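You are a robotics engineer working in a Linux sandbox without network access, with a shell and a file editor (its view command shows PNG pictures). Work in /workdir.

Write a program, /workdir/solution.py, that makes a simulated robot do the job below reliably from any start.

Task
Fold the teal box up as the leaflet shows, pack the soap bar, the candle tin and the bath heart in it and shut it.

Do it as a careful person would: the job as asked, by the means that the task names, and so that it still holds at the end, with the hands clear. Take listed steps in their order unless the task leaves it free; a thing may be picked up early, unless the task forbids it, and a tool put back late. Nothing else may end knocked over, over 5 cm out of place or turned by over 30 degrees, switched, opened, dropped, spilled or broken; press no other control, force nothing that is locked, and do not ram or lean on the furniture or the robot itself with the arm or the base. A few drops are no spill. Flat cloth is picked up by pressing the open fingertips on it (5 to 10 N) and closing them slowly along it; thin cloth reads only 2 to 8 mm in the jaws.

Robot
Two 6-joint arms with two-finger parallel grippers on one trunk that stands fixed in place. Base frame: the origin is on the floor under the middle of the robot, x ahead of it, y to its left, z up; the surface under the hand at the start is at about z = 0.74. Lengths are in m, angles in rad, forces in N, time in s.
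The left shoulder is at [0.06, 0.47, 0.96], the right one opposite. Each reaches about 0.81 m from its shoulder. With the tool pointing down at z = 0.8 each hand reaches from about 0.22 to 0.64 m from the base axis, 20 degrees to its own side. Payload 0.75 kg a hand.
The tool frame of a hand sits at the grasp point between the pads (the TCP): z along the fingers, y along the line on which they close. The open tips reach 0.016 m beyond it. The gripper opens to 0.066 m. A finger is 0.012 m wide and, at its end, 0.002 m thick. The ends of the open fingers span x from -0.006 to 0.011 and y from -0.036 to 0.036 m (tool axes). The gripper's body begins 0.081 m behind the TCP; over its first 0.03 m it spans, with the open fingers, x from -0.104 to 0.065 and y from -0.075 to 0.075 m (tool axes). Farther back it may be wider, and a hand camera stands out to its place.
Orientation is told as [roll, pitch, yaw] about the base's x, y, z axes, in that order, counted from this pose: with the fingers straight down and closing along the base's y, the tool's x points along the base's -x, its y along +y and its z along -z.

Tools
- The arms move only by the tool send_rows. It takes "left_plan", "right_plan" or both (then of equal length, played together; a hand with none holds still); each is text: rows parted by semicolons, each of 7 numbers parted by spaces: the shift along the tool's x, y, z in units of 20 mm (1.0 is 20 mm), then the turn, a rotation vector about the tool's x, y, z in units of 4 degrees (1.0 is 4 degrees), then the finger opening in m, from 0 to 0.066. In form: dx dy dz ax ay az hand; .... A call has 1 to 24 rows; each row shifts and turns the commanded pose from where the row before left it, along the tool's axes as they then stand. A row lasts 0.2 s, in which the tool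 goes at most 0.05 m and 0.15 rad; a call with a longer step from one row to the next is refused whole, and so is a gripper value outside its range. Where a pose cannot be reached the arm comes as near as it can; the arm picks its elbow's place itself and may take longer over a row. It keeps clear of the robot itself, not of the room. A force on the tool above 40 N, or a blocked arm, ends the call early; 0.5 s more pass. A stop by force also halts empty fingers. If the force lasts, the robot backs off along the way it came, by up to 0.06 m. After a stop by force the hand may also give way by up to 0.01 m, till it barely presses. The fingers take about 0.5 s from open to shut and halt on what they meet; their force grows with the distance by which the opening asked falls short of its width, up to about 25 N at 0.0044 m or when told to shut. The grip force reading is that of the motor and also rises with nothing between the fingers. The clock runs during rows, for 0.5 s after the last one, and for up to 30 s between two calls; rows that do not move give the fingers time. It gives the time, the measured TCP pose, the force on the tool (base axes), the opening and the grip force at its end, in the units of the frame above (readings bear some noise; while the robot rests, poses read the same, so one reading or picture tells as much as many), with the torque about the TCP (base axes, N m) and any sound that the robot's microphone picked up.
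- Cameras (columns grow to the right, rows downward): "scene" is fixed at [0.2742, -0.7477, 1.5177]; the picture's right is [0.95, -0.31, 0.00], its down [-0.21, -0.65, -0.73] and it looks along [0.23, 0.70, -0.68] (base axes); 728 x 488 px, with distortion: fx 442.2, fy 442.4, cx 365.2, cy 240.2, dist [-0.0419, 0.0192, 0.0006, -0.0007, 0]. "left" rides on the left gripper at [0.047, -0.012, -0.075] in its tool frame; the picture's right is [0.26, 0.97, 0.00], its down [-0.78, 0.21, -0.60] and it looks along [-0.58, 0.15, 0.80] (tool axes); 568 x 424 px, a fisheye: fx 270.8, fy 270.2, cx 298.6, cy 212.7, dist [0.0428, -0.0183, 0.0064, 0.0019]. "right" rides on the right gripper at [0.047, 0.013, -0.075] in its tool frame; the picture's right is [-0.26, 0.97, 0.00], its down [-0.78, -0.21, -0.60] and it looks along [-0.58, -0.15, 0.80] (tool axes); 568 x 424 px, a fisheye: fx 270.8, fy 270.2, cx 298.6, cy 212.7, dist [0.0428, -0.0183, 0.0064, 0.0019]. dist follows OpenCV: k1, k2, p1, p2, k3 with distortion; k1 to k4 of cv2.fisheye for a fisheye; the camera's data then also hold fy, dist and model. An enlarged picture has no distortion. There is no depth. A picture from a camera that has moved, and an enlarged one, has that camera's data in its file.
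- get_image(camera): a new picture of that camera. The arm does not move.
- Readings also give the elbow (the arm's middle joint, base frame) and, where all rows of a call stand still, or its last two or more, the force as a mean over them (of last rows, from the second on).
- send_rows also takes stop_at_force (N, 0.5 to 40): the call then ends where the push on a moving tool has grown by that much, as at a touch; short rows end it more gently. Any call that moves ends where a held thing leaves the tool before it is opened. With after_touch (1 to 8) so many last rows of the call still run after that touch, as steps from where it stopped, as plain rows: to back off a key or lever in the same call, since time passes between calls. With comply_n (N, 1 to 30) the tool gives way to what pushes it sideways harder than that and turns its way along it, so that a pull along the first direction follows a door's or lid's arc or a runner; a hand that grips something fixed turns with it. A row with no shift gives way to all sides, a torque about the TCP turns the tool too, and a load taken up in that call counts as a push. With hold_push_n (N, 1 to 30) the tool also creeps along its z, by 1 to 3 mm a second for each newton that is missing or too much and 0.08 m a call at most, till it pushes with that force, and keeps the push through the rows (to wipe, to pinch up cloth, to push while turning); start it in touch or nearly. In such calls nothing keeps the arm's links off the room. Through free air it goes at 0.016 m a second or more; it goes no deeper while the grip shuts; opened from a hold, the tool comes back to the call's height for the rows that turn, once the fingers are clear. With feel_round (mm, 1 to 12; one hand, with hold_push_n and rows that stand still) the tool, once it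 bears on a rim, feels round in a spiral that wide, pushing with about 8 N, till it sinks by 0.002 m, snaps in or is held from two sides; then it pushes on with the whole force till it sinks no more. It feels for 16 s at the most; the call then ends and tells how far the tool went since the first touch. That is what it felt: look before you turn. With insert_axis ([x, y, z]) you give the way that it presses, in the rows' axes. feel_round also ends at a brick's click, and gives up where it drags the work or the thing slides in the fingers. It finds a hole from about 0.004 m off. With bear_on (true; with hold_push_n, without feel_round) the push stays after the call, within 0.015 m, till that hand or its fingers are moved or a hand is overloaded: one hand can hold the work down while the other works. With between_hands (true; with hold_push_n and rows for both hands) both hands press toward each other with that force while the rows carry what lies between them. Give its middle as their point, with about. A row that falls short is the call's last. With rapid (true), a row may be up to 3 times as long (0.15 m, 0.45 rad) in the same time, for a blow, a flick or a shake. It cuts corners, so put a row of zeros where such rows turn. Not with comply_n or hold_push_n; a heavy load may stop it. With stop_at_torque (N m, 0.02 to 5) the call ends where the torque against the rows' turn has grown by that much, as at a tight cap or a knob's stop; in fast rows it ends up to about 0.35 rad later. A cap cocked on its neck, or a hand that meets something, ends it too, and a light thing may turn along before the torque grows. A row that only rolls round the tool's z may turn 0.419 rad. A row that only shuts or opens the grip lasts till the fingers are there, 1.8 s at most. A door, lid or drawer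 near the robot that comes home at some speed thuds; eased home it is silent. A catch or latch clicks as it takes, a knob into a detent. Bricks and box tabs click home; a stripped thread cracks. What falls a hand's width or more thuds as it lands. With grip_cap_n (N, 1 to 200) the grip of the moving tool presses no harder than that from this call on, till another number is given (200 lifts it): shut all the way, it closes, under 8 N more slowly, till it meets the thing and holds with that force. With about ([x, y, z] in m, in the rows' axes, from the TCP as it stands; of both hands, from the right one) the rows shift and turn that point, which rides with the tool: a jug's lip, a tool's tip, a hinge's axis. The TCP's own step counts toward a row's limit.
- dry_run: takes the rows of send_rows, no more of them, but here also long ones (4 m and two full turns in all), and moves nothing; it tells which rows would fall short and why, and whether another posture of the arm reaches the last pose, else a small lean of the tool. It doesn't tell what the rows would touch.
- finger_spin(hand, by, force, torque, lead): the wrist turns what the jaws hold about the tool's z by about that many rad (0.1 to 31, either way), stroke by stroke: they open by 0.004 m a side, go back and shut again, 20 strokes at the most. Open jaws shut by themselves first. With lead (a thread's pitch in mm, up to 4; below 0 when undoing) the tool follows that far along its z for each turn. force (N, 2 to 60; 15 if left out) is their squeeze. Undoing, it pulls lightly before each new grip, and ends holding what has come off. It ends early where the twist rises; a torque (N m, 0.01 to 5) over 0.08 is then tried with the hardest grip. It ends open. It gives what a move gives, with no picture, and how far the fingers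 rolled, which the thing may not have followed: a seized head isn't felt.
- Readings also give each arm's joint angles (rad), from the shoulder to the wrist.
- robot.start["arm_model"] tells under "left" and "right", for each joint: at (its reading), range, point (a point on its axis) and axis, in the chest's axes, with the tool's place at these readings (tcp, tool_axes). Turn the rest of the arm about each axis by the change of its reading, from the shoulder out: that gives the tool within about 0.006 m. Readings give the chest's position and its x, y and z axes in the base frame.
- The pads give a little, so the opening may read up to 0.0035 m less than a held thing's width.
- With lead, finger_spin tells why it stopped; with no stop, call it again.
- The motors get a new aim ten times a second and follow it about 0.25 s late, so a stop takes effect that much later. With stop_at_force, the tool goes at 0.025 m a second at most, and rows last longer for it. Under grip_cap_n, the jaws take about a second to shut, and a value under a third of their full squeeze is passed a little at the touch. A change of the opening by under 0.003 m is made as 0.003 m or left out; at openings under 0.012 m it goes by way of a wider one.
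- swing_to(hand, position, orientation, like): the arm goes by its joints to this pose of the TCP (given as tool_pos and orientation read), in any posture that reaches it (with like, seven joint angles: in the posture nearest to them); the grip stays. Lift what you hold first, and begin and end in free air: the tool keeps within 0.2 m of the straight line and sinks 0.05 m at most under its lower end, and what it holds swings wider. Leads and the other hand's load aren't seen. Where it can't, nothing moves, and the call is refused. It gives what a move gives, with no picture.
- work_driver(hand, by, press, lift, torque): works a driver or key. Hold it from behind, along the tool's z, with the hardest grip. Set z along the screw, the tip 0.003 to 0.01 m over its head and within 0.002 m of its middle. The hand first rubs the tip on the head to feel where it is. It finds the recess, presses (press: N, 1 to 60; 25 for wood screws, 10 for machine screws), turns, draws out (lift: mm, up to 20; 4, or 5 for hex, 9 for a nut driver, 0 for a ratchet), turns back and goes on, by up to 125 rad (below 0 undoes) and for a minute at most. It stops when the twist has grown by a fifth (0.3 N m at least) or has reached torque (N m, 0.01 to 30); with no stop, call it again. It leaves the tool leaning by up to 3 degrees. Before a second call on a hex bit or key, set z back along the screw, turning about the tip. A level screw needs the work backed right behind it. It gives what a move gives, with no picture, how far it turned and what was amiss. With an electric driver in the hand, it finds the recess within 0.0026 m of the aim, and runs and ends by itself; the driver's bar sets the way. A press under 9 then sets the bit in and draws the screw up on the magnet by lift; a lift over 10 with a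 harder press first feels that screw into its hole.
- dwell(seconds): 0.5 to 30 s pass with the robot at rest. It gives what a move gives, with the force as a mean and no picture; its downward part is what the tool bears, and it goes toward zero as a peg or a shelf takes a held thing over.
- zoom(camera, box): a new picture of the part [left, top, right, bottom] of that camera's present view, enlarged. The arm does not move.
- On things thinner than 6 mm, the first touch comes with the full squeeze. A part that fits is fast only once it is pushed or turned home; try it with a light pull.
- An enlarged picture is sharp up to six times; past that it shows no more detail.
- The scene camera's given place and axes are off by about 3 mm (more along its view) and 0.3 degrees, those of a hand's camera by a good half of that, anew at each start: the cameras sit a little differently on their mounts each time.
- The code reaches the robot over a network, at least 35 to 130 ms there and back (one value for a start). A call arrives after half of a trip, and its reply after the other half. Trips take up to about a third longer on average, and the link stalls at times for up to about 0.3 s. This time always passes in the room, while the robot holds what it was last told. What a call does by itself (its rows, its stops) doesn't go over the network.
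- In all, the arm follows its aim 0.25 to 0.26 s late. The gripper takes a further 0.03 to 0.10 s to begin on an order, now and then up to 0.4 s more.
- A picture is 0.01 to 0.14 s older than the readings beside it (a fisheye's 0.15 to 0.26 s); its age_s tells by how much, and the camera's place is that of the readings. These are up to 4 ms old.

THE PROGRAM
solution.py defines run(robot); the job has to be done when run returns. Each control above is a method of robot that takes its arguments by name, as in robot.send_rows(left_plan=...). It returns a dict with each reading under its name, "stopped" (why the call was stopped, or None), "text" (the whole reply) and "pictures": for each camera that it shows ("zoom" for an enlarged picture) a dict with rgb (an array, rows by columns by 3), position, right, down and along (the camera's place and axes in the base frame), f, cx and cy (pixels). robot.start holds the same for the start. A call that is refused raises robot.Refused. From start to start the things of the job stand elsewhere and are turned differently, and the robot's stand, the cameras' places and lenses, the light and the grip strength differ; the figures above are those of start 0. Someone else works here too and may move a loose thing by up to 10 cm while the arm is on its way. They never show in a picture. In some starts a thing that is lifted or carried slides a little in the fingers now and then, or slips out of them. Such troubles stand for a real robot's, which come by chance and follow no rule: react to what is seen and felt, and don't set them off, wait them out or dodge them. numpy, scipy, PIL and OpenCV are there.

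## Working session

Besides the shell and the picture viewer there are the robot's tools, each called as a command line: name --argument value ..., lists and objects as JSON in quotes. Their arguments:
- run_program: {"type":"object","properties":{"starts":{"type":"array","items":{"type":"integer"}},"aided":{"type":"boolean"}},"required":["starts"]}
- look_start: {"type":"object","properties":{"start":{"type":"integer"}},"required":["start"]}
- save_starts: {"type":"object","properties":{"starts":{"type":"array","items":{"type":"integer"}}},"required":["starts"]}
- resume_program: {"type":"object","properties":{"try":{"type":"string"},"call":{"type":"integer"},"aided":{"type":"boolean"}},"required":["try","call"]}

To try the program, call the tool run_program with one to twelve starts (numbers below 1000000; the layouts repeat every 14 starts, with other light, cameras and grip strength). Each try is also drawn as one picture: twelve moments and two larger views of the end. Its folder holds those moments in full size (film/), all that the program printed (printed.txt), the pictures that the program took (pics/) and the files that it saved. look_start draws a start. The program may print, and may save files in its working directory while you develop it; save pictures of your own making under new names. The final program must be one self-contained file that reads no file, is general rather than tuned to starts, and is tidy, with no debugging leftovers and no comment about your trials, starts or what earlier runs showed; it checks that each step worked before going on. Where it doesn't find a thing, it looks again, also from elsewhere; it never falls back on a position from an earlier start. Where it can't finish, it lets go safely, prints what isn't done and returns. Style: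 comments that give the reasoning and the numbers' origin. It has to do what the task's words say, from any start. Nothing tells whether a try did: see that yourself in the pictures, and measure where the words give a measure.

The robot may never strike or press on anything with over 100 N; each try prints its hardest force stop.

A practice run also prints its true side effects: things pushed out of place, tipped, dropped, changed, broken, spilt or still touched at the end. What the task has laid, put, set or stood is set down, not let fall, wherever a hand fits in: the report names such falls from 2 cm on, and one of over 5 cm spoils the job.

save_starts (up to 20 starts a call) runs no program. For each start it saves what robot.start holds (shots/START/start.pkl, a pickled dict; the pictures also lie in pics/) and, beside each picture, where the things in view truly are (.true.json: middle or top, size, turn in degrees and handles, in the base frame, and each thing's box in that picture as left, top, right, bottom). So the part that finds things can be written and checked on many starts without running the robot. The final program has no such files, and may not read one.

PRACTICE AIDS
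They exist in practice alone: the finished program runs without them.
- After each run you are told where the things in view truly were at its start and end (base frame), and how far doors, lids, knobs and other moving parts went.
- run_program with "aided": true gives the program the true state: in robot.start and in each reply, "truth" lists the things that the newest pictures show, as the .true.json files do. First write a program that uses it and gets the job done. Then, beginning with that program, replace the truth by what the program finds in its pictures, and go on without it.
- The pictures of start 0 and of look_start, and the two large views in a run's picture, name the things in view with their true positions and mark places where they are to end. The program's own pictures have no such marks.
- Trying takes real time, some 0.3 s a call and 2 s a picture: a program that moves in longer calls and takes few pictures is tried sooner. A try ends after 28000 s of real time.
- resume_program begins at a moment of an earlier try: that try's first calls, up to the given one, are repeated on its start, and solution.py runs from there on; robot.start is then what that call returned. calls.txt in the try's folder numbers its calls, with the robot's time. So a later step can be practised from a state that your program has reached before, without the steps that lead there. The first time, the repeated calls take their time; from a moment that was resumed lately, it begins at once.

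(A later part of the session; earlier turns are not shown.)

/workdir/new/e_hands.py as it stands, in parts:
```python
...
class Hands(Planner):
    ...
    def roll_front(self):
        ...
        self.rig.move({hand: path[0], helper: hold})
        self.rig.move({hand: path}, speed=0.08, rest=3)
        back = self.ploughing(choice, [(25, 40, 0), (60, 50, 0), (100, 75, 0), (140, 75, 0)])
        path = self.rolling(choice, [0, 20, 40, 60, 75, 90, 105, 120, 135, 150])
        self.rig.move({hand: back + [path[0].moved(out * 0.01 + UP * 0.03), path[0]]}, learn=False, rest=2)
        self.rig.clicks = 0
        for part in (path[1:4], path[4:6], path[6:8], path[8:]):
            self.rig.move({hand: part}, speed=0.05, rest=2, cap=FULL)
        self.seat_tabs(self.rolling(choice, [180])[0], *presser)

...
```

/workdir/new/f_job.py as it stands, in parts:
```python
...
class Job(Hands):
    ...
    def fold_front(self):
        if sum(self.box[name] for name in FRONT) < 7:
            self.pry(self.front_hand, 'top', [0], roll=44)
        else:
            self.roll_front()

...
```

View /workdir/runs/053_start2/film.png

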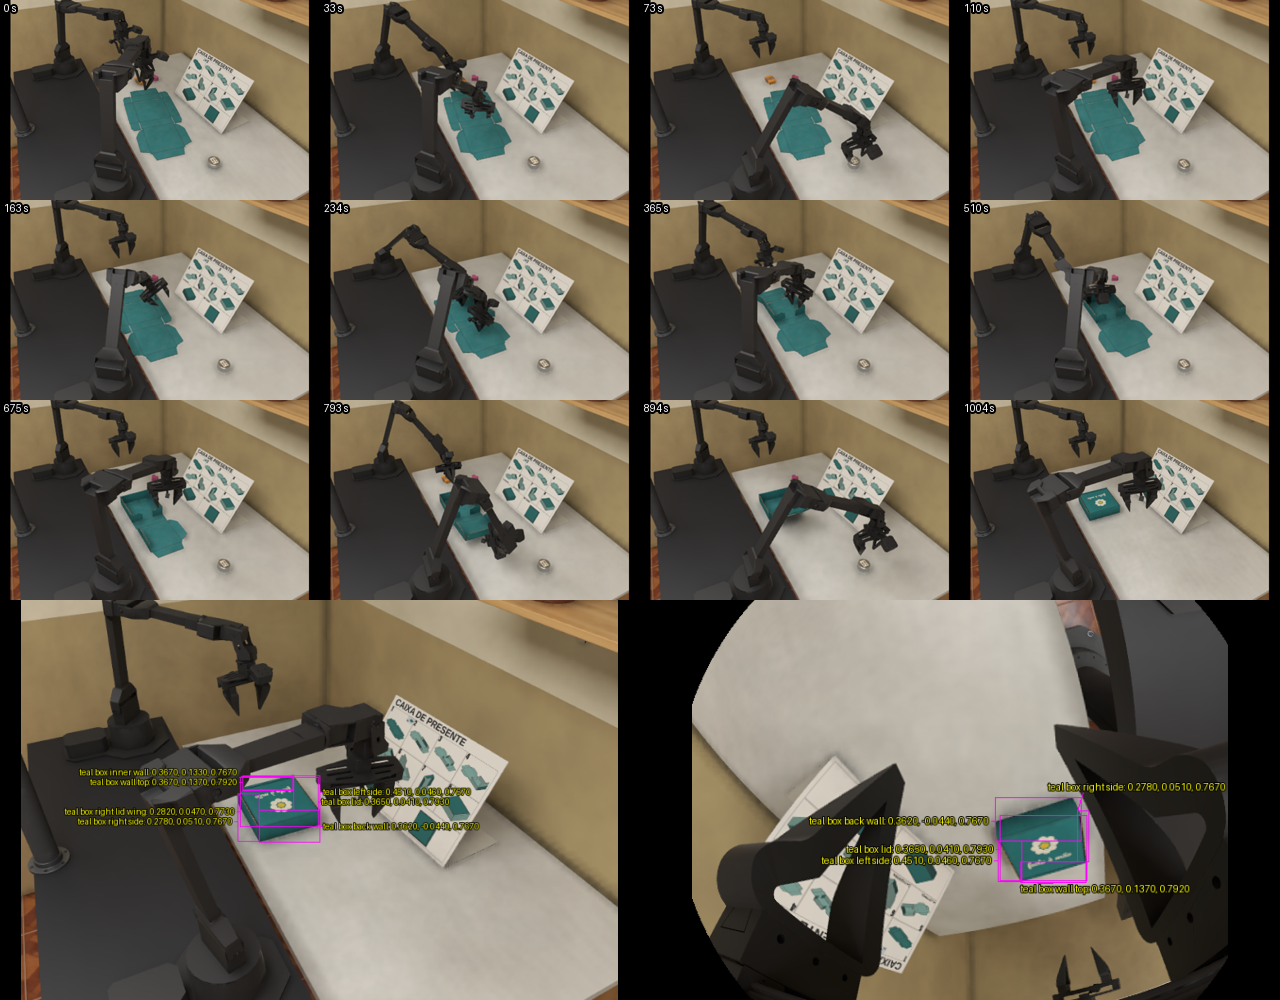

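```bash
cd /workdir && ./M 053_start7 233 259 150 | sed 's/roll_front/rf/; s/seat_tabs/st/' | cut -c1-150; echo; ./M 053_start11 244 256 150| sed 's/roll_front/rf/; s/seat_tabs/st/'; echo; ./M 053_start9 261 280 | grep -v "travel\|let_up"| sed 's/roll_front/rf/; s/seat_tabs/st/'; for k in 0 1 2 6; do grep -h "roll_front" runs/053_start$k/moves.txt | tail -4 | sed 's/  */ /g; s/\[ /[/g; s/roll_front:[0-9]* |//; s/ uvz//; s/ err / e/; s/ sq / q/' | cut -c1-110; done
```

```text
#233 rf:1431 | l [42 -183 22] e[3 -1 2] F[-1 0 2] w 65.5 q0 | r [46 40 8] e[-1 0 1] F[0 1 1] w 0.0 q22 front -0 top 0 inner 15
#234 rf:1432 | l [46 -184 20] e[-1 0 -1] F[1 1 0] w 65.5 q0 | r [46 41 4] e[-1 -1 0] F[-2 -5 25] w 0.0 q22 front 0 top 0 inner 15
#235 rf:1433 | l [46 -64 63] e[-1 -2 1] F[-4 12 3] w 66.0 q2 front 91 top 1 inner 17
#236 rf:1436 | l [42 -181 41] e[3 -1 0] F[-1 1 2] w 45.5 q0 front 45 top 1 inner 17
#237 rf:1439 | l [45 -78 55] e[-1 -3 0] F[0 3 7] w 44.2 q3 front 90 top 18 inner 43
#238 rf:1439 | l [51 -75 37] e[-6 -1 -9] F[1 1 2] w 41.4 q1 front 90 top 20 inner 89
#239 rf:1439 | l [54 -76 26] e[-9 0 -12] F[-2 3 4] w 32.9 q1 front 88 top 18 inner 121
 #240 stop: stopped in row 6 (left hand): the held thing left the tool; the commanded pose is now the measured one
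#241 rf:1439 | l [52 -78 20] e[-7 -2 -6] F[-1 5 5] w 24.2 q4 front 90 top 27 inner 128
#242 st:1450 | l [51 -77 13] e[-6 -2 -1] F[-2 2 4] w 26.2 q3 front 90 top 27 inner 130
#243 st:1452 | l [50 -86 12] e[-5 -1 -2] F[1 -5 -1] w 8.3 q28 front 91 top 57 inner 122
#244 st:1452 | l [50 -86 12] e[-5 -1 -2] F[2 -5 12] w 8.0 q28 front 90 top 59 inner 120
#245 st:1452 | l [50 -86 11] e[-5 -1 -2] F[-1 -3 6] w 8.5 q10 front 90 top 60 inner 120
#246 st:1452 | l [50 -86 11] e[-5 -1 -2] F[-1 -4 2] w 8.7 q10 front 90 top 60 inner 120
#247 let_up:1200 | r [47 42 77] e[-2 -2 -7] F[1 0 -1] w 0.0 q22 front 90 top 60 inner 120
#248 st:1456 | l [47 -91 12] e[-1 3 -2] F[0 0 -2] w 12.0 q4 front 90 top 54 inner 122
#251 travel:1182 | r [-65 -53 80] e[0 1 -2] F[-1 -1 1] w 0.0 q22 front 90 top 54 inner 121
#252 st:1461 | r [-67 -99 62] e[2 -2 -2] F[-4 -5 2] w 0.0 q22 front 90 top 54 inner 121
#253 st:1464 | r [-68 -103 62] e[3 1 5] F[-5 -7 15] w 0.0 q22 front 90 top 55 inner 120
#254 st:1464 | r [-69 -102 60] e[4 0 3] F[-4 -5 21] w 0.0 q22 front 90 top 70 inner 108
#255 st:1464 | r [-69 -102 60] e[4 1 3] F[-4 -7 28] w 0.0 q21 front 90 top 70 inner 108
#256 let_up:1200 | r [-69 -100 129] e[0 -2 -11] F[1 1 -2] w 0.0 q22 front 90 top 65 inner 112
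#257 st:1466 | l [45 -90 15] e[0 1 -2] F[-1 0 0] w 40.5 q2 front 86 top 47 inner 94
#258 let_up:1200 | l [46 -93 92] e[-1 3 -3] F[-1 -1 -2] w 40.5 q2 front 86 top 45 inner 96
== #259 heard: thud
#259 travel:1182 | l [28 -195 242] e[0 2 -2] F[0 0 -2] w 65.1 q0 | r [11 301 241] e[-3 -1 -2] F[3 2 0] w 66.0 q0 front 50 top 37 inner 74

#244 rf:1439 | r [-52 -75 31] e[-7 1 -6] F[-2 -4 6] w 32.8 q2 front 90 top 16 inner 116
 #245 stop: stopped in row 3 (right hand): the held thing left the tool; the commanded pose is now the measured one
 #246 stop: stopped in row 3 (right hand): the held thing left the tool; the commanded pose is now the measured one
#247 rf:1439 | r [-50 -79 26] e[-5 1 0] F[-6 -11 7] w 21.6 q10 front 90 top 24 inner 130
#248 st:1450 | r [-47 -77 19] e[-2 3 5] F[-3 -7 10] w 26.3 q5 front 90 top 23 inner 130
#249 st:1452 | r [-47 -84 18] e[-2 4 5] F[-3 0 3] w 9.9 q23 front 91 top 51 inner 125
#250 st:1452 | r [-47 -85 18] e[-2 3 4] F[-1 0 15] w 8.1 q31 front 90 top 58 inner 121
#251 st:1452 | r [-47 -85 17] e[-2 3 3] F[0 0 5] w 8.8 q9 front 90 top 60 inner 120
#252 st:1452 | r [-47 -85 17] e[-2 3 3] F[-1 1 -1] w 8.8 q9 front 90 top 60 inner 120
#253 let_up:1200 | l [-44 46 79] e[0 3 -3] F[-1 0 0] w 0.0 q23 front 90 top 60 inner 120
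#254 st:1456 | r [-44 -85 18] e[1 3 5] F[1 -1 -1] w 12.0 q4 front 90 top 52 inner 122

#261 rf:1439 | l [50 -76 39] e[-5 0 -8] F[1 0 2] w 41.3 q2 front 90 top 61 inner 43
#262 rf:1439 | l [52 -77 26] e[-6 0 -11] F[-1 2 3] w 32.9 q1 front 90 top 93 inner 43
 #263 stop: stopped in row 6 (left hand): the held thing left the tool; the commanded pose is now the measured one
#264 rf:1439 | l [49 -81 20] e[-4 1 -6] F[-3 6 6] w 21.4 q18 front 90 top 91 inner 69
#265 st:1450 | l [46 -80 15] e[-1 -1 2] F[-4 4 8] w 25.2 q6 front 90 top 96 inner 61
#266 st:1452 | l [46 -83 16] e[-1 -5 2] F[1 -6 0] w 18.5 q16 front 89 top 82 inner 84
#267 st:1452 | l [45 -85 16] e[0 -3 2] F[-1 -3 16] w 13.7 q18 front 89 top 73 inner 100
#268 st:1452 | l [46 -86 16] e[-1 -2 2] F[-1 -5 6] w 13.4 q9 front 89 top 72 inner 101
#269 st:1452 | l [46 -86 16] e[-1 -2 2] F[-1 -4 0] w 13.4 q8 front 89 top 72 inner 102
#271 st:1456 | l [41 -90 16] e[3 2 3] F[1 -1 -1] w 13.4 q5 front 89 top 71 inner 102
#274 st:1461 | r [-63 -100 63] e[-2 -1 -1] F[-4 -4 1] w 0.0 q17 front 89 top 71 inner 102
#275 st:1464 | r [-63 -103 56] e[-2 1 -1] F[-3 -4 11] w 0.0 q17 front 89 top 71 inner 102
#276 st:1464 | r [-63 -103 55] e[-2 2 -1] F[-4 -3 18] w 0.0 q17 front 89 top 71 inner 102
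#277 st:1464 | r [-63 -104 55] e[-2 3 -1] F[-1 0 27] w 0.0 q17 front 89 top 71 inner 103
 #278 stop: stopped in row 5 (left hand): the held thing left the tool; the commanded pose is now the measured one
#280 st:1466 | l [42 -89 18] e[3 1 1] F[-1 1 -2] w 39.8 q0 front 90 top 70 inner 108
#273  l [47 -81 52] e[-2 -1 -2] F [-3 5 6] w 44.5 q1 front 91 top 25 inner 41
#274  l [50 -76 39] e[-5 -1 -7] F [0 0 3] w 41.8 q2 front 90 top 61 inner 42
#275  l [52 -77 28] e[-7 0 -9] F [0 3 4] w 33.4 q2 front 90 top 93 inner 41
#277  l [50 -81 21] e[-5 0 -6] F [-3 9 10] w 21.7 q22 front 90 top 92 inner 66
#232  l [44 -80 52] e[1 -1 -3] F [-2 4 5] w 44.6 q1 front 91 top 23 inner 43
#233  l [45 -79 38] e[0 3 -8] F [2 0 3] w 42.6 q1 front 90 top 58 inner 47
#234  l [54 -78 25] e[-9 1 -13] F [-1 1 4] w 34.6 q2 front 88 top 92 inner 45
#236  l [53 -83 18] e[-7 2 -8] F [-2 6 3] w 22.8 q6 front 89 top 96 inner 63
#250  l [47 -80 53] e[-2 -1 -1] F [-1 5 6] w 44.2 q1 front 91 top 24 inner 39
#251  l [47 -77 42] e[-2 1 -5] F [1 1 4] w 41.5 q1 front 90 top 60 inner 40
#252  l [52 -76 29] e[-7 -1 -8] F [0 2 4] w 33.7 q1 front 89 top 93 inner 40
#254  l [51 -81 22] e[-6 0 -4] F [-2 6 10] w 21.8 q9 front 89 top 97 inner 62
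#252  l [47 -82 51] e[-2 1 -3] F [-2 6 5] w 43.6 q1 front 91 top 27 inner 42
#253  l [49 -80 38] e[-4 3 -9] F [1 2 4] w 41.4 q1 front 91 top 68 inner 42
#254  l [56 -78 25] e[-11 1 -13] F [-1 1 4] w 34.1 q1 front 88 top 96 inner 42
#256  l [53 -82 19] e[-8 2 -7] F [-3 8 8] w 22.7 q5 front 89 top 94 inner 67
```

```bash
cd /workdir && wc -l new/*.py && cat new/a_geometry.py
```

```text
   249 new/a_geometry.py
   198 new/b_motion.py
   498 new/c_vision.py
   202 new/d_planning.py
   565 new/e_hands.py
   342 new/f_job.py
  2054 total
"""Fold the teal mailer box, pack the soap bar, the candle tin and the bath heart in it, and shut it.

The flat blank first serves as a target to calibrate the arms and the cameras. From then on a loop looks at the box,
fits a model of its hinged panels to the pictures and does the first step that is still missing, so that every step is
checked, and done again if it did not take. Card springs back, so each crease is folded well past its final angle
while the other hand holds the box.

Lengths are in m and forces in N, but places on the blank are in mm; angles of creases and leans are in degrees.
"""
import itertools
import re
from collections import Counter
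from typing import NamedTuple

import cv2
import numpy as np
from scipy.ndimage import binary_fill_holes
from scipy.optimize import least_squares
from scipy.spatial.distance import cdist
from scipy.spatial.transform import Rotation

HANDS = ('left', 'right')
SIGN = {'left': 1, 'right': -1}      # the side of y on which each arm stands
TABLE = 0.74
OPEN = 0.066
TIP = 0.016                          # the finger ends lie this far beyond the TCP ...
TIP_X = 0.0035                       # ... and their middle this far along the tool's x
UP = np.array([0., 0., 1.])
HANGING = np.diag([-1., 1., -1.])    # the tool's axes at orientation (0, 0, 0)


class Trouble(Exception):
    """A step went wrong; the hands back off and the box is looked at again."""


class Stuck(Exception):
    """The job cannot go on."""


# ---------------------------------------------------------------- poses

def turn(vector):
    """Rotation matrix of a rotation vector."""
    return cv2.Rodrigues(np.array(vector, float))[0]


def turn_of(matrix):
    return Rotation.from_matrix(matrix).as_rotvec()


def unit(vector):
    return vector / np.linalg.norm(vector)


def wrap(angle):
    return (angle + np.pi) % (2 * np.pi) - np.pi


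def cos_sin(degrees):
    return np.cos(np.radians(degrees)), np.sin(np.radians(degrees))


def compass(vector):
    return np.degrees(np.arctan2(vector[1], vector[0]))


def other(hand):
    return HANDS[1 - HANDS.index(hand)]


class Pose(NamedTuple):
    """A goal for a hand: TCP, tool axes, finger opening, and the force and torque that it is to exert there."""
    p: np.ndarray
    R: np.ndarray
    gap: float = 0.
    load: np.ndarray = np.zeros(6)

    def moved(self, shift):
        """Shifted, and without load."""
        return Pose(self.p + shift, self.R, self.gap)

    def above(self, height):
        return self.moved(UP * height)

    def slack(self):
        return self.above(0)

    def opened(self, gap):
        return self._replace(gap=gap)

    def pushing(self, point, force):
        return self._replace(load=self.load + np.r_[force, np.cross(point - self.p, force)])

    def towards(self, goal, part):
        return Pose(self.p + part * (goal.p - self.p), self.R @ turn(part * turn_of(self.R.T @ goal.R)),
                    self.gap + part * (goal.gap - self.gap), self.load + part * (goal.load - self.load))

    def apart(self, goal):
        """Distance and angle to another pose."""
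        return np.linalg.norm(goal.p - self.p), np.linalg.norm(turn_of(self.R.T @ goal.R))


def pointing(heading, lean, roll=0.):
    """Tool axes with the fingers leaning from straight down towards a compass heading."""
    return turn(UP * np.radians(heading)) @ turn([0, -np.radians(lean), 0]) @ HANGING @ turn(UP * np.radians(roll))


def closing(line, lean=0., flip=1, down=-UP):
    """Tool axes that close along a line; the fingers point `down` as far as they can, then lean about that line."""
    y = unit(line) * flip
    z = turn(unit(line) * np.radians(lean)) @ unit(down - y * (y @ down))
    return np.c_[np.cross(y, z), y, z]


def tip_at(point, R, gap=0., pad=None):
    """Pose with the middle of the finger ends at a point; with `pad`, the end of the finger that faces that way."""
    offset = R @ [TIP_X, 0, TIP]
    if pad is not None:
        offset = offset - R[:, 1] * np.sign(R[:, 1] @ pad) * gap / 2
    return Pose(point - offset, R, gap)


def corner_drop(R, pad=None):
    """How far the lowest corner of a leaning finger end (about 10 by 2 mm) lies under the point placed by tip_at."""
    across = abs(R[2, 1]) if pad is None else max(0, R[2, 1] * np.sign(R[:, 1] @ pad))
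    return 0.0052 * abs(R[2, 0]) + 0.0017 * across


# ---------------------------------------------------------------- the box

HALF = 0.0015     # half the thickness of the board


class Panel(NamedTuple):
    parent: str
    crease: np.ndarray     # a point on the crease that joins it to its parent
    axis: np.ndarray       # it folds up about this direction
    outline: np.ndarray


def blank_panels():
    """The die-cut blank, measured in enlarged pictures: u across (+u is side 'R'), v from the front to the lid."""
    def mirrored(points):
        return [(-u, v) for u, v in points[::-1]]

    def add(name, parent, crease, outward, points):
        panels[name] = Panel(parent, np.r_[crease, 0] / 1000, np.cross(np.r_[outward, 0], UP),
                             np.c_[points, np.zeros(len(points))] / 1000)

    panels = {}
    for name, parent, v, half in (
            ('floor', None, 0, [(86.5, -91.5), (86.5, 91.5)]),
            ('front', 'floor', -91.5, [(87.5, -142.6), (87.5, -91.5)]),
            ('top', 'front', -142.6, [(83.5, -149.3), (83.5, -142.6)]),
            ('inner', 'top', -149.3,
             [(29.5, -197.3), (32, -200.3), (62, -200.3), (64.8, -197.3), (80.2, -197.3), (83.3, -149.3)]),
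            ('back', 'floor', 91.5, [(86.3, 91.5), (86.3, 142.6)]),
            ('lid', 'back', 142.6, [(81.9, 142.6), (81.9, 315.6)]),
            ('flap', 'lid', 315.6, [(76.5, 315.6), (64.8, 357.6)])):
        add(name, parent, (0, v), (0, np.sign(v)), half + mirrored(half))
    for sign, side, arrange in ((1, 'R', list), (-1, 'L', mirrored)):
        add('side' + side, 'floor', (86.5 * sign, 0), (sign, 0),
            arrange([(86.5, -88.3), (136.8, -88.3), (136.8, 88.3), (86.5, 88.3)]))
        add('front ear' + side, 'side' + side, (112 * sign, -88.3), (0, -1),
            arrange([(89.7, -146.8), (124.9, -146.8), (134.8, -127.3), (134.8, -88.3), (89.7, -88.3)]))
        add('back ear' + side, 'side' + side, (112 * sign, 88.3), (0, 1),
            arrange([(89.7, 88.3), (134.8, 88.3), (134.8, 126), (124.9, 146), (89.7, 146)]))
        add('wing' + side, 'lid', (81.9 * sign, 229), (sign, 0),
            arrange([(81.9, 148.3), (90.3, 150.6), (98.8, 156.3), (107.3, 165.7), (115.8, 179), (124.2, 195.4),
                     (124.2, 291.2), (81.9, 308)]))
    return panels


PANELS = blank_panels()
PANEL_LOW = np.array([panel.outline.min(0) for panel in PANELS.values()])
PANEL_HIGH = np.array([panel.outline.max(0) for panel in PANELS.values()])


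class Box:
    """The floor's place on the table (x, y, yaw in rad) and the creases' angles (0 flat, 90 folded)."""

    def __init__(self, pose, angles=()):
        self.pose = np.array(pose, float)
        self.angles = {**dict.fromkeys(PANELS, 0.), **dict(angles)}
        self.frames = {'floor': (np.r_[self.pose[:2], TABLE + HALF], turn(UP * self.pose[2]))}
        for name, panel in PANELS.items():
            if panel.parent:
                origin, R = self.frames[panel.parent]
                fold = turn(panel.axis * np.radians(self.angles[name]))
                self.frames[name] = origin + R @ (panel.crease - fold @ panel.crease), R @ fold

    def __getitem__(self, name):
        return self.angles[name]

    def folded(self, angles=(), **more):
        return Box(self.pose, {**self.angles, **dict(angles), **more})

    def placed(self, pose):
        return Box(pose, self.angles)

    def at(self, name, u, v, w=0.):
        """The point of a panel that lies at (u, v) on the flat blank, w mm towards the inside from mid-board."""
        origin, R = self.frames[name]
        return origin + R @ [u, v, w] / 1000

    def axes(self, name):
        return self.frames[name][1]

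    def local(self, point):
        """(u, v) in mm of a point over the table."""
        return ((np.r_[point[:2], 0] - self.frames['floor'][0]) @ self.axes('floor'))[:2] * 1000

    def crease(self, name, along=0.):
        """A point `along` mm on a panel's crease, and there the parent's outward direction and inner normal."""
        panel = PANELS[name]
        origin, R = self.frames[panel.parent]
        return origin + R @ (panel.crease + np.abs(panel.axis) * along / 1000), R @ np.cross(UP, panel.axis), R[:, 2]

    def corners(self):
        return np.vstack([origin + PANELS[name].outline @ R.T for name, (origin, R) in self.frames.items()])

    def distance(self, points, leave_out=()):
        """From each point to the nearest panel, taken as its bounding rectangle."""
        nearest = np.full(points.shape[:-1], 1.)
        for (name, (origin, R)), low, high in zip(self.frames.items(), PANEL_LOW, PANEL_HIGH):
            if name not in leave_out:
                local = (points - origin) @ R
                nearest = np.minimum(nearest, np.linalg.norm(local - np.clip(local, low, high), axis=-1))
        return nearest


def depth_of(name):
    """From a panel's crease to its far edge."""
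    panel = PANELS[name]
    return ((panel.outline - panel.crease) @ np.cross(UP, panel.axis)).max()


def rim_pieces(length):
    """The outlines in pieces: start, end, outward direction, panel number, and whether the piece is a cut edge."""
    pieces = []
    for number, (name, panel) in enumerate(PANELS.items()):
        creases = [p for p in PANELS.values() if p.parent == name or (p is panel and p.parent)]
        for a, b in zip(panel.outline, np.roll(panel.outline, -1, 0)):
            cut = not any(np.abs(np.cross([a - p.crease, b - p.crease], p.axis)).max() < 1e-4 for p in creases)
            points = np.linspace(a, b, int(np.linalg.norm(b - a) / length) + 2)
            pieces += [(p, q, np.cross(unit(b - a), UP), number, cut) for p, q in zip(points, points[1:])]
    return [np.array(column) for column in zip(*pieces)]
```

```bash
cd /workdir && cat new/b_motion.py
```

```text
# ---------------------------------------------------------------- the arms

JOINTS = [0, 1, 3, 4, 5, 6]     # the third of the seven joint readings never moves
# Measured on the arms: how far each joint stops short of its aim by friction, and its stiffness in N m / rad.
FRICTION = np.radians([0.30, 0.55, 0.50, 0.20, 0.15, 0.30])
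STIFFNESS = np.array([78., 240, 245, 42, 75, 20])


class Chain:
    """Kinematics of one arm, from robot.start['arm_model']."""

    def __init__(self, start, hand):
        model, axes, chest = start['arm_model'][hand], np.array(start['chest axes']), np.array(start['chest position'])
        self.zero, self.limits = np.array(model['at'])[JOINTS], np.array(model['range'])[JOINTS]
        self.points = np.array(model['point'])[JOINTS] @ axes + chest
        self.axes = np.array([unit(axis) for axis in np.array(model['axis'])[JOINTS] @ axes])
        left, _, right = np.linalg.svd((np.array(model['tool_axes']) @ axes).T)
        self.tool = Pose(np.array(model['tcp']) @ axes + chest, left @ right)

    def forward(self, q):
        """The tool's pose and its Jacobian."""
        R, shift, points, axes = np.eye(3), np.zeros(3), [], []
        for point, axis, angle in zip(self.points, self.axes, q - self.zero):
            points.append(R @ point + shift)
            axes.append(R @ axis)
            step = turn(axis * angle)
            shift, R = shift + R @ (point - step @ point), R @ step
        pose = Pose(R @ self.tool.p + shift, R @ self.tool.R)
        return pose, np.vstack([np.cross(axes, pose.p - points).T, np.transpose(axes)])

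    def pose(self, q):
        return self.forward(q)[0]

    def inverse(self, goal, q, rounds=30):
        """Joint angles near q for a pose, and what is left of the error (a radian counts as the hand's 0.2 m)."""
        for _ in range(rounds):
            pose, J = self.forward(q)
            error = np.r_[goal.p - pose.p, 0.2 * turn_of(goal.R @ pose.R.T)]
            if np.linalg.norm(error) < 2e-5:
                break
            J[3:] *= 0.2
            step = np.linalg.solve(J.T @ J + 1e-5 * np.eye(6), J.T @ error)
            q = np.clip(q + step * min(1, 0.4 / np.abs(step).max()), *self.limits.T)
        return q, np.linalg.norm(error)


class Row(NamedTuple):
    command: Pose          # what the robot is told, in the frame of its own readings
    aim: np.ndarray        # the joint readings that this should lead to
    sense: np.ndarray      # the way each joint last turned
    load: np.ndarray


class Arm:
    """One arm's readings, and what is known of how they differ from the truth."""

    def __init__(self, start, hand):
        self.hand, self.chain = hand, Chain(start, hand)
        self.offset = np.zeros(6)     # true joint angles minus their readings
        self.mount = np.zeros(6)      # shift and turn of the camera on the hand
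        self.sag = np.zeros(6)        # how far the joints have lately come to rest short of their command
        self.read(start)
        self.halt(OPEN)

    def read(self, reply):
        def get(name):
            return np.array(reply[f'{self.hand}_{name}'], float)
        self.reading = Pose(get('tool_pos'), Rotation.from_euler('xyz', get('orientation')).as_matrix() @ HANGING)
        # The pose is told more finely than the joint angles, so it is used to refine them.
        self.q = self.chain.inverse(self.reading, get('joint angles')[JOINTS], 4)[0]
        self.width, self.squeeze, self.force = float(get('gripper_width')), get('gripper_force'), get('contact_force')

    def halt(self, gap):
        """After a stop the robot's command is where the hand stands."""
        self.row = Row(self.reading.opened(gap), self.q, np.zeros(6), np.zeros(6))

    def tool(self):
        """Where the hand truly is."""
        return self.chain.pose(self.q + self.offset).opened(self.width)

    def goal(self):
        """Where it was last sent."""
        return self.chain.pose(self.row.aim + self.offset)._replace(gap=self.row.command.gap, load=self.row.load)

    def tip(self, pad=None):
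        tool = self.tool()
        return tool.p - tip_at(np.zeros(3), tool.R, tool.gap, pad).p

    def rows(self, poses):
        """Commands that lead the soft joints by their sag, by their friction and by what the wanted push bends."""
        aim, sense, rows = self.row.aim, self.row.sense, []
        resting = aim if self.row.load.any() else self.q
        for pose in poses:
            true, error = self.chain.inverse(pose, aim + self.offset)
            if error > 0.004:
                raise Trouble(f'the {self.hand} hand cannot reach its goal')
            aim = true - self.offset
            moving = np.abs(aim - resting) > 0.0006
            sense, resting = np.where(moving, np.sign(aim - resting), sense), np.where(moving, aim, resting)
            lead = self.sag + FRICTION * sense + self.chain.forward(true)[1].T @ pose.load / STIFFNESS
            rows.append(Row(self.chain.pose(aim + lead).opened(np.clip(pose.gap, 0, OPEN)), aim, sense, pose.load))
        return rows

    def plan_text(self, rows):
        lines = []
        for a, b in zip([self.row] + rows, rows):
            a, b = a.command, b.command
            numbers = np.r_[a.R.T @ (b.p - a.p) / 0.02, np.degrees(turn_of(a.R.T @ b.R)) / 4, b.gap]
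            lines.append(' '.join(f'{x:.5f}' for x in numbers))
        return '; '.join(lines)


def pieces_needed(pairs, metres, radians):
    """Into how many steps the longest of some moves has to be cut; a push grows by 6 N a step at most."""
    sizes = [max(np.r_[np.divide(a.apart(b), (metres, radians)), np.linalg.norm(b.load[:3] - a.load[:3]) / 6])
             for a, b in pairs]
    return max(1, int(np.ceil(max(sizes))))


class Rig:
    """The robot, addressed in the true base frame."""

    def __init__(self, robot):
        self.robot = robot
        self.arms = {hand: Arm(robot.start, hand) for hand in HANDS}
        self.scene_error = np.zeros(6)
        self.clicks = 0

    def call(self, tool, **arguments):
        try:
            reply = getattr(self.robot, tool)(**arguments)
        except self.robot.Refused as refusal:
            raise Trouble(f'{tool} was refused: {refusal}') from refusal
        self.clicks += sum(line.count('click') for line in reply['text'].split('\n') if line.startswith('heard'))
        if tool != 'get_image':
            for arm in self.arms.values():
                arm.read(reply)
        return reply

    def wait(self, seconds):
        self.call('dwell', seconds=seconds)

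    def move(self, paths, speed=0.1, spin=0.55, rest=0, learn=True, cap=None, carrying=False):
        """Play a pose or a list of poses for each hand, together, then `rest` rows that stand still.

        A hand that is left out keeps its push. With `learn`, hands that end free and unloaded update their sag.
        """
        paths = {**{hand: arm.goal() for hand, arm in self.arms.items() if arm.row.load.any()}, **paths}
        paths = {hand: [path] if isinstance(path, Pose) else path for hand, path in paths.items()}
        poses = {hand: [self.arms[hand].goal()] for hand in paths}
        for leg in range(max(map(len, paths.values()))):
            ends = {hand: (poses[hand][-1], path[min(leg, len(path) - 1)]) for hand, path in paths.items()}
            count = pieces_needed(ends.values(), speed * 0.2, spin * 0.2)
            for hand, (a, b) in ends.items():
                poses[hand] += [a.towards(b, (k + 1) / count) for k in range(count)]
        arms = [self.arms[hand] for hand in paths]
        todo = list(zip(*(arm.rows(poses[arm.hand][1:] + poses[arm.hand][-1:] * rest) for arm in arms)))
        while todo:
            before = [arm.q for arm in arms]
            todo = self.send(arms, todo, cap, carrying)
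        for arm, q in zip(arms, before):
            if learn and not arm.row.load.any():
                # A joint that hardly moved may just be stuck in its friction, so its error counts less.
                gain = np.where(np.abs(arm.q - q) > 0.002, 0.6, 0.4)
                arm.sag = np.clip(arm.sag + gain * (arm.row.aim - arm.q), -0.03, 0.03)

    def send(self, arms, todo, cap, carrying):
        """Send as many of the rows as one call takes; gives back the others."""
        split, last = [], [arm.row for arm in arms]
        for rows in todo:
            # The lead jumps where a joint turns round, which may take a row over its limits of 0.05 m and 0.15 rad.
            count = pieces_needed([(a.command, b.command) for a, b in zip(last, rows)], 0.048, 0.145)
            split += [[b._replace(command=a.command.towards(b.command, (k + 1) / count).opened(b.command.gap))
                       for a, b in zip(last, rows)] for k in range(count)]
            last = rows
        size = int(np.ceil(len(split) / np.ceil(len(split) / 24)))
        plans = {f'{arm.hand}_plan': arm.plan_text(list(rows)) for arm, rows in zip(arms, zip(*split[:size]))}
        reply = self.call('send_rows', **plans, **({'grip_cap_n': cap} if cap else {}))
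        for arm, row in zip(arms, split[size - 1]):
            arm.row = row
        stop = reply['stopped'] or ('a pose is out of reach' if 'out of reach' in reply['text'] else None)
        if not stop:
            return split[size:]
        where = re.search(r'row (\d+)', stop)
        if 'left the tool' in stop and where and not carrying:
            # Card that slides off a finger stops the call like a lost load; go on from that row.
            for arm in self.arms.values():
                arm.row = arm.row._replace(command=arm.reading.opened(arm.row.command.gap))
            return split[min(int(where.group(1)), size - 1):]
        for arm in self.arms.values():
            arm.halt(arm.row.command.gap if carrying else arm.width)
        raise Trouble(stop)

    def picture(self, name):
        picture = self.call('get_image', camera=name)['pictures'][name]
        return View(name, picture, self.arms.get(name)).posed(self)
```

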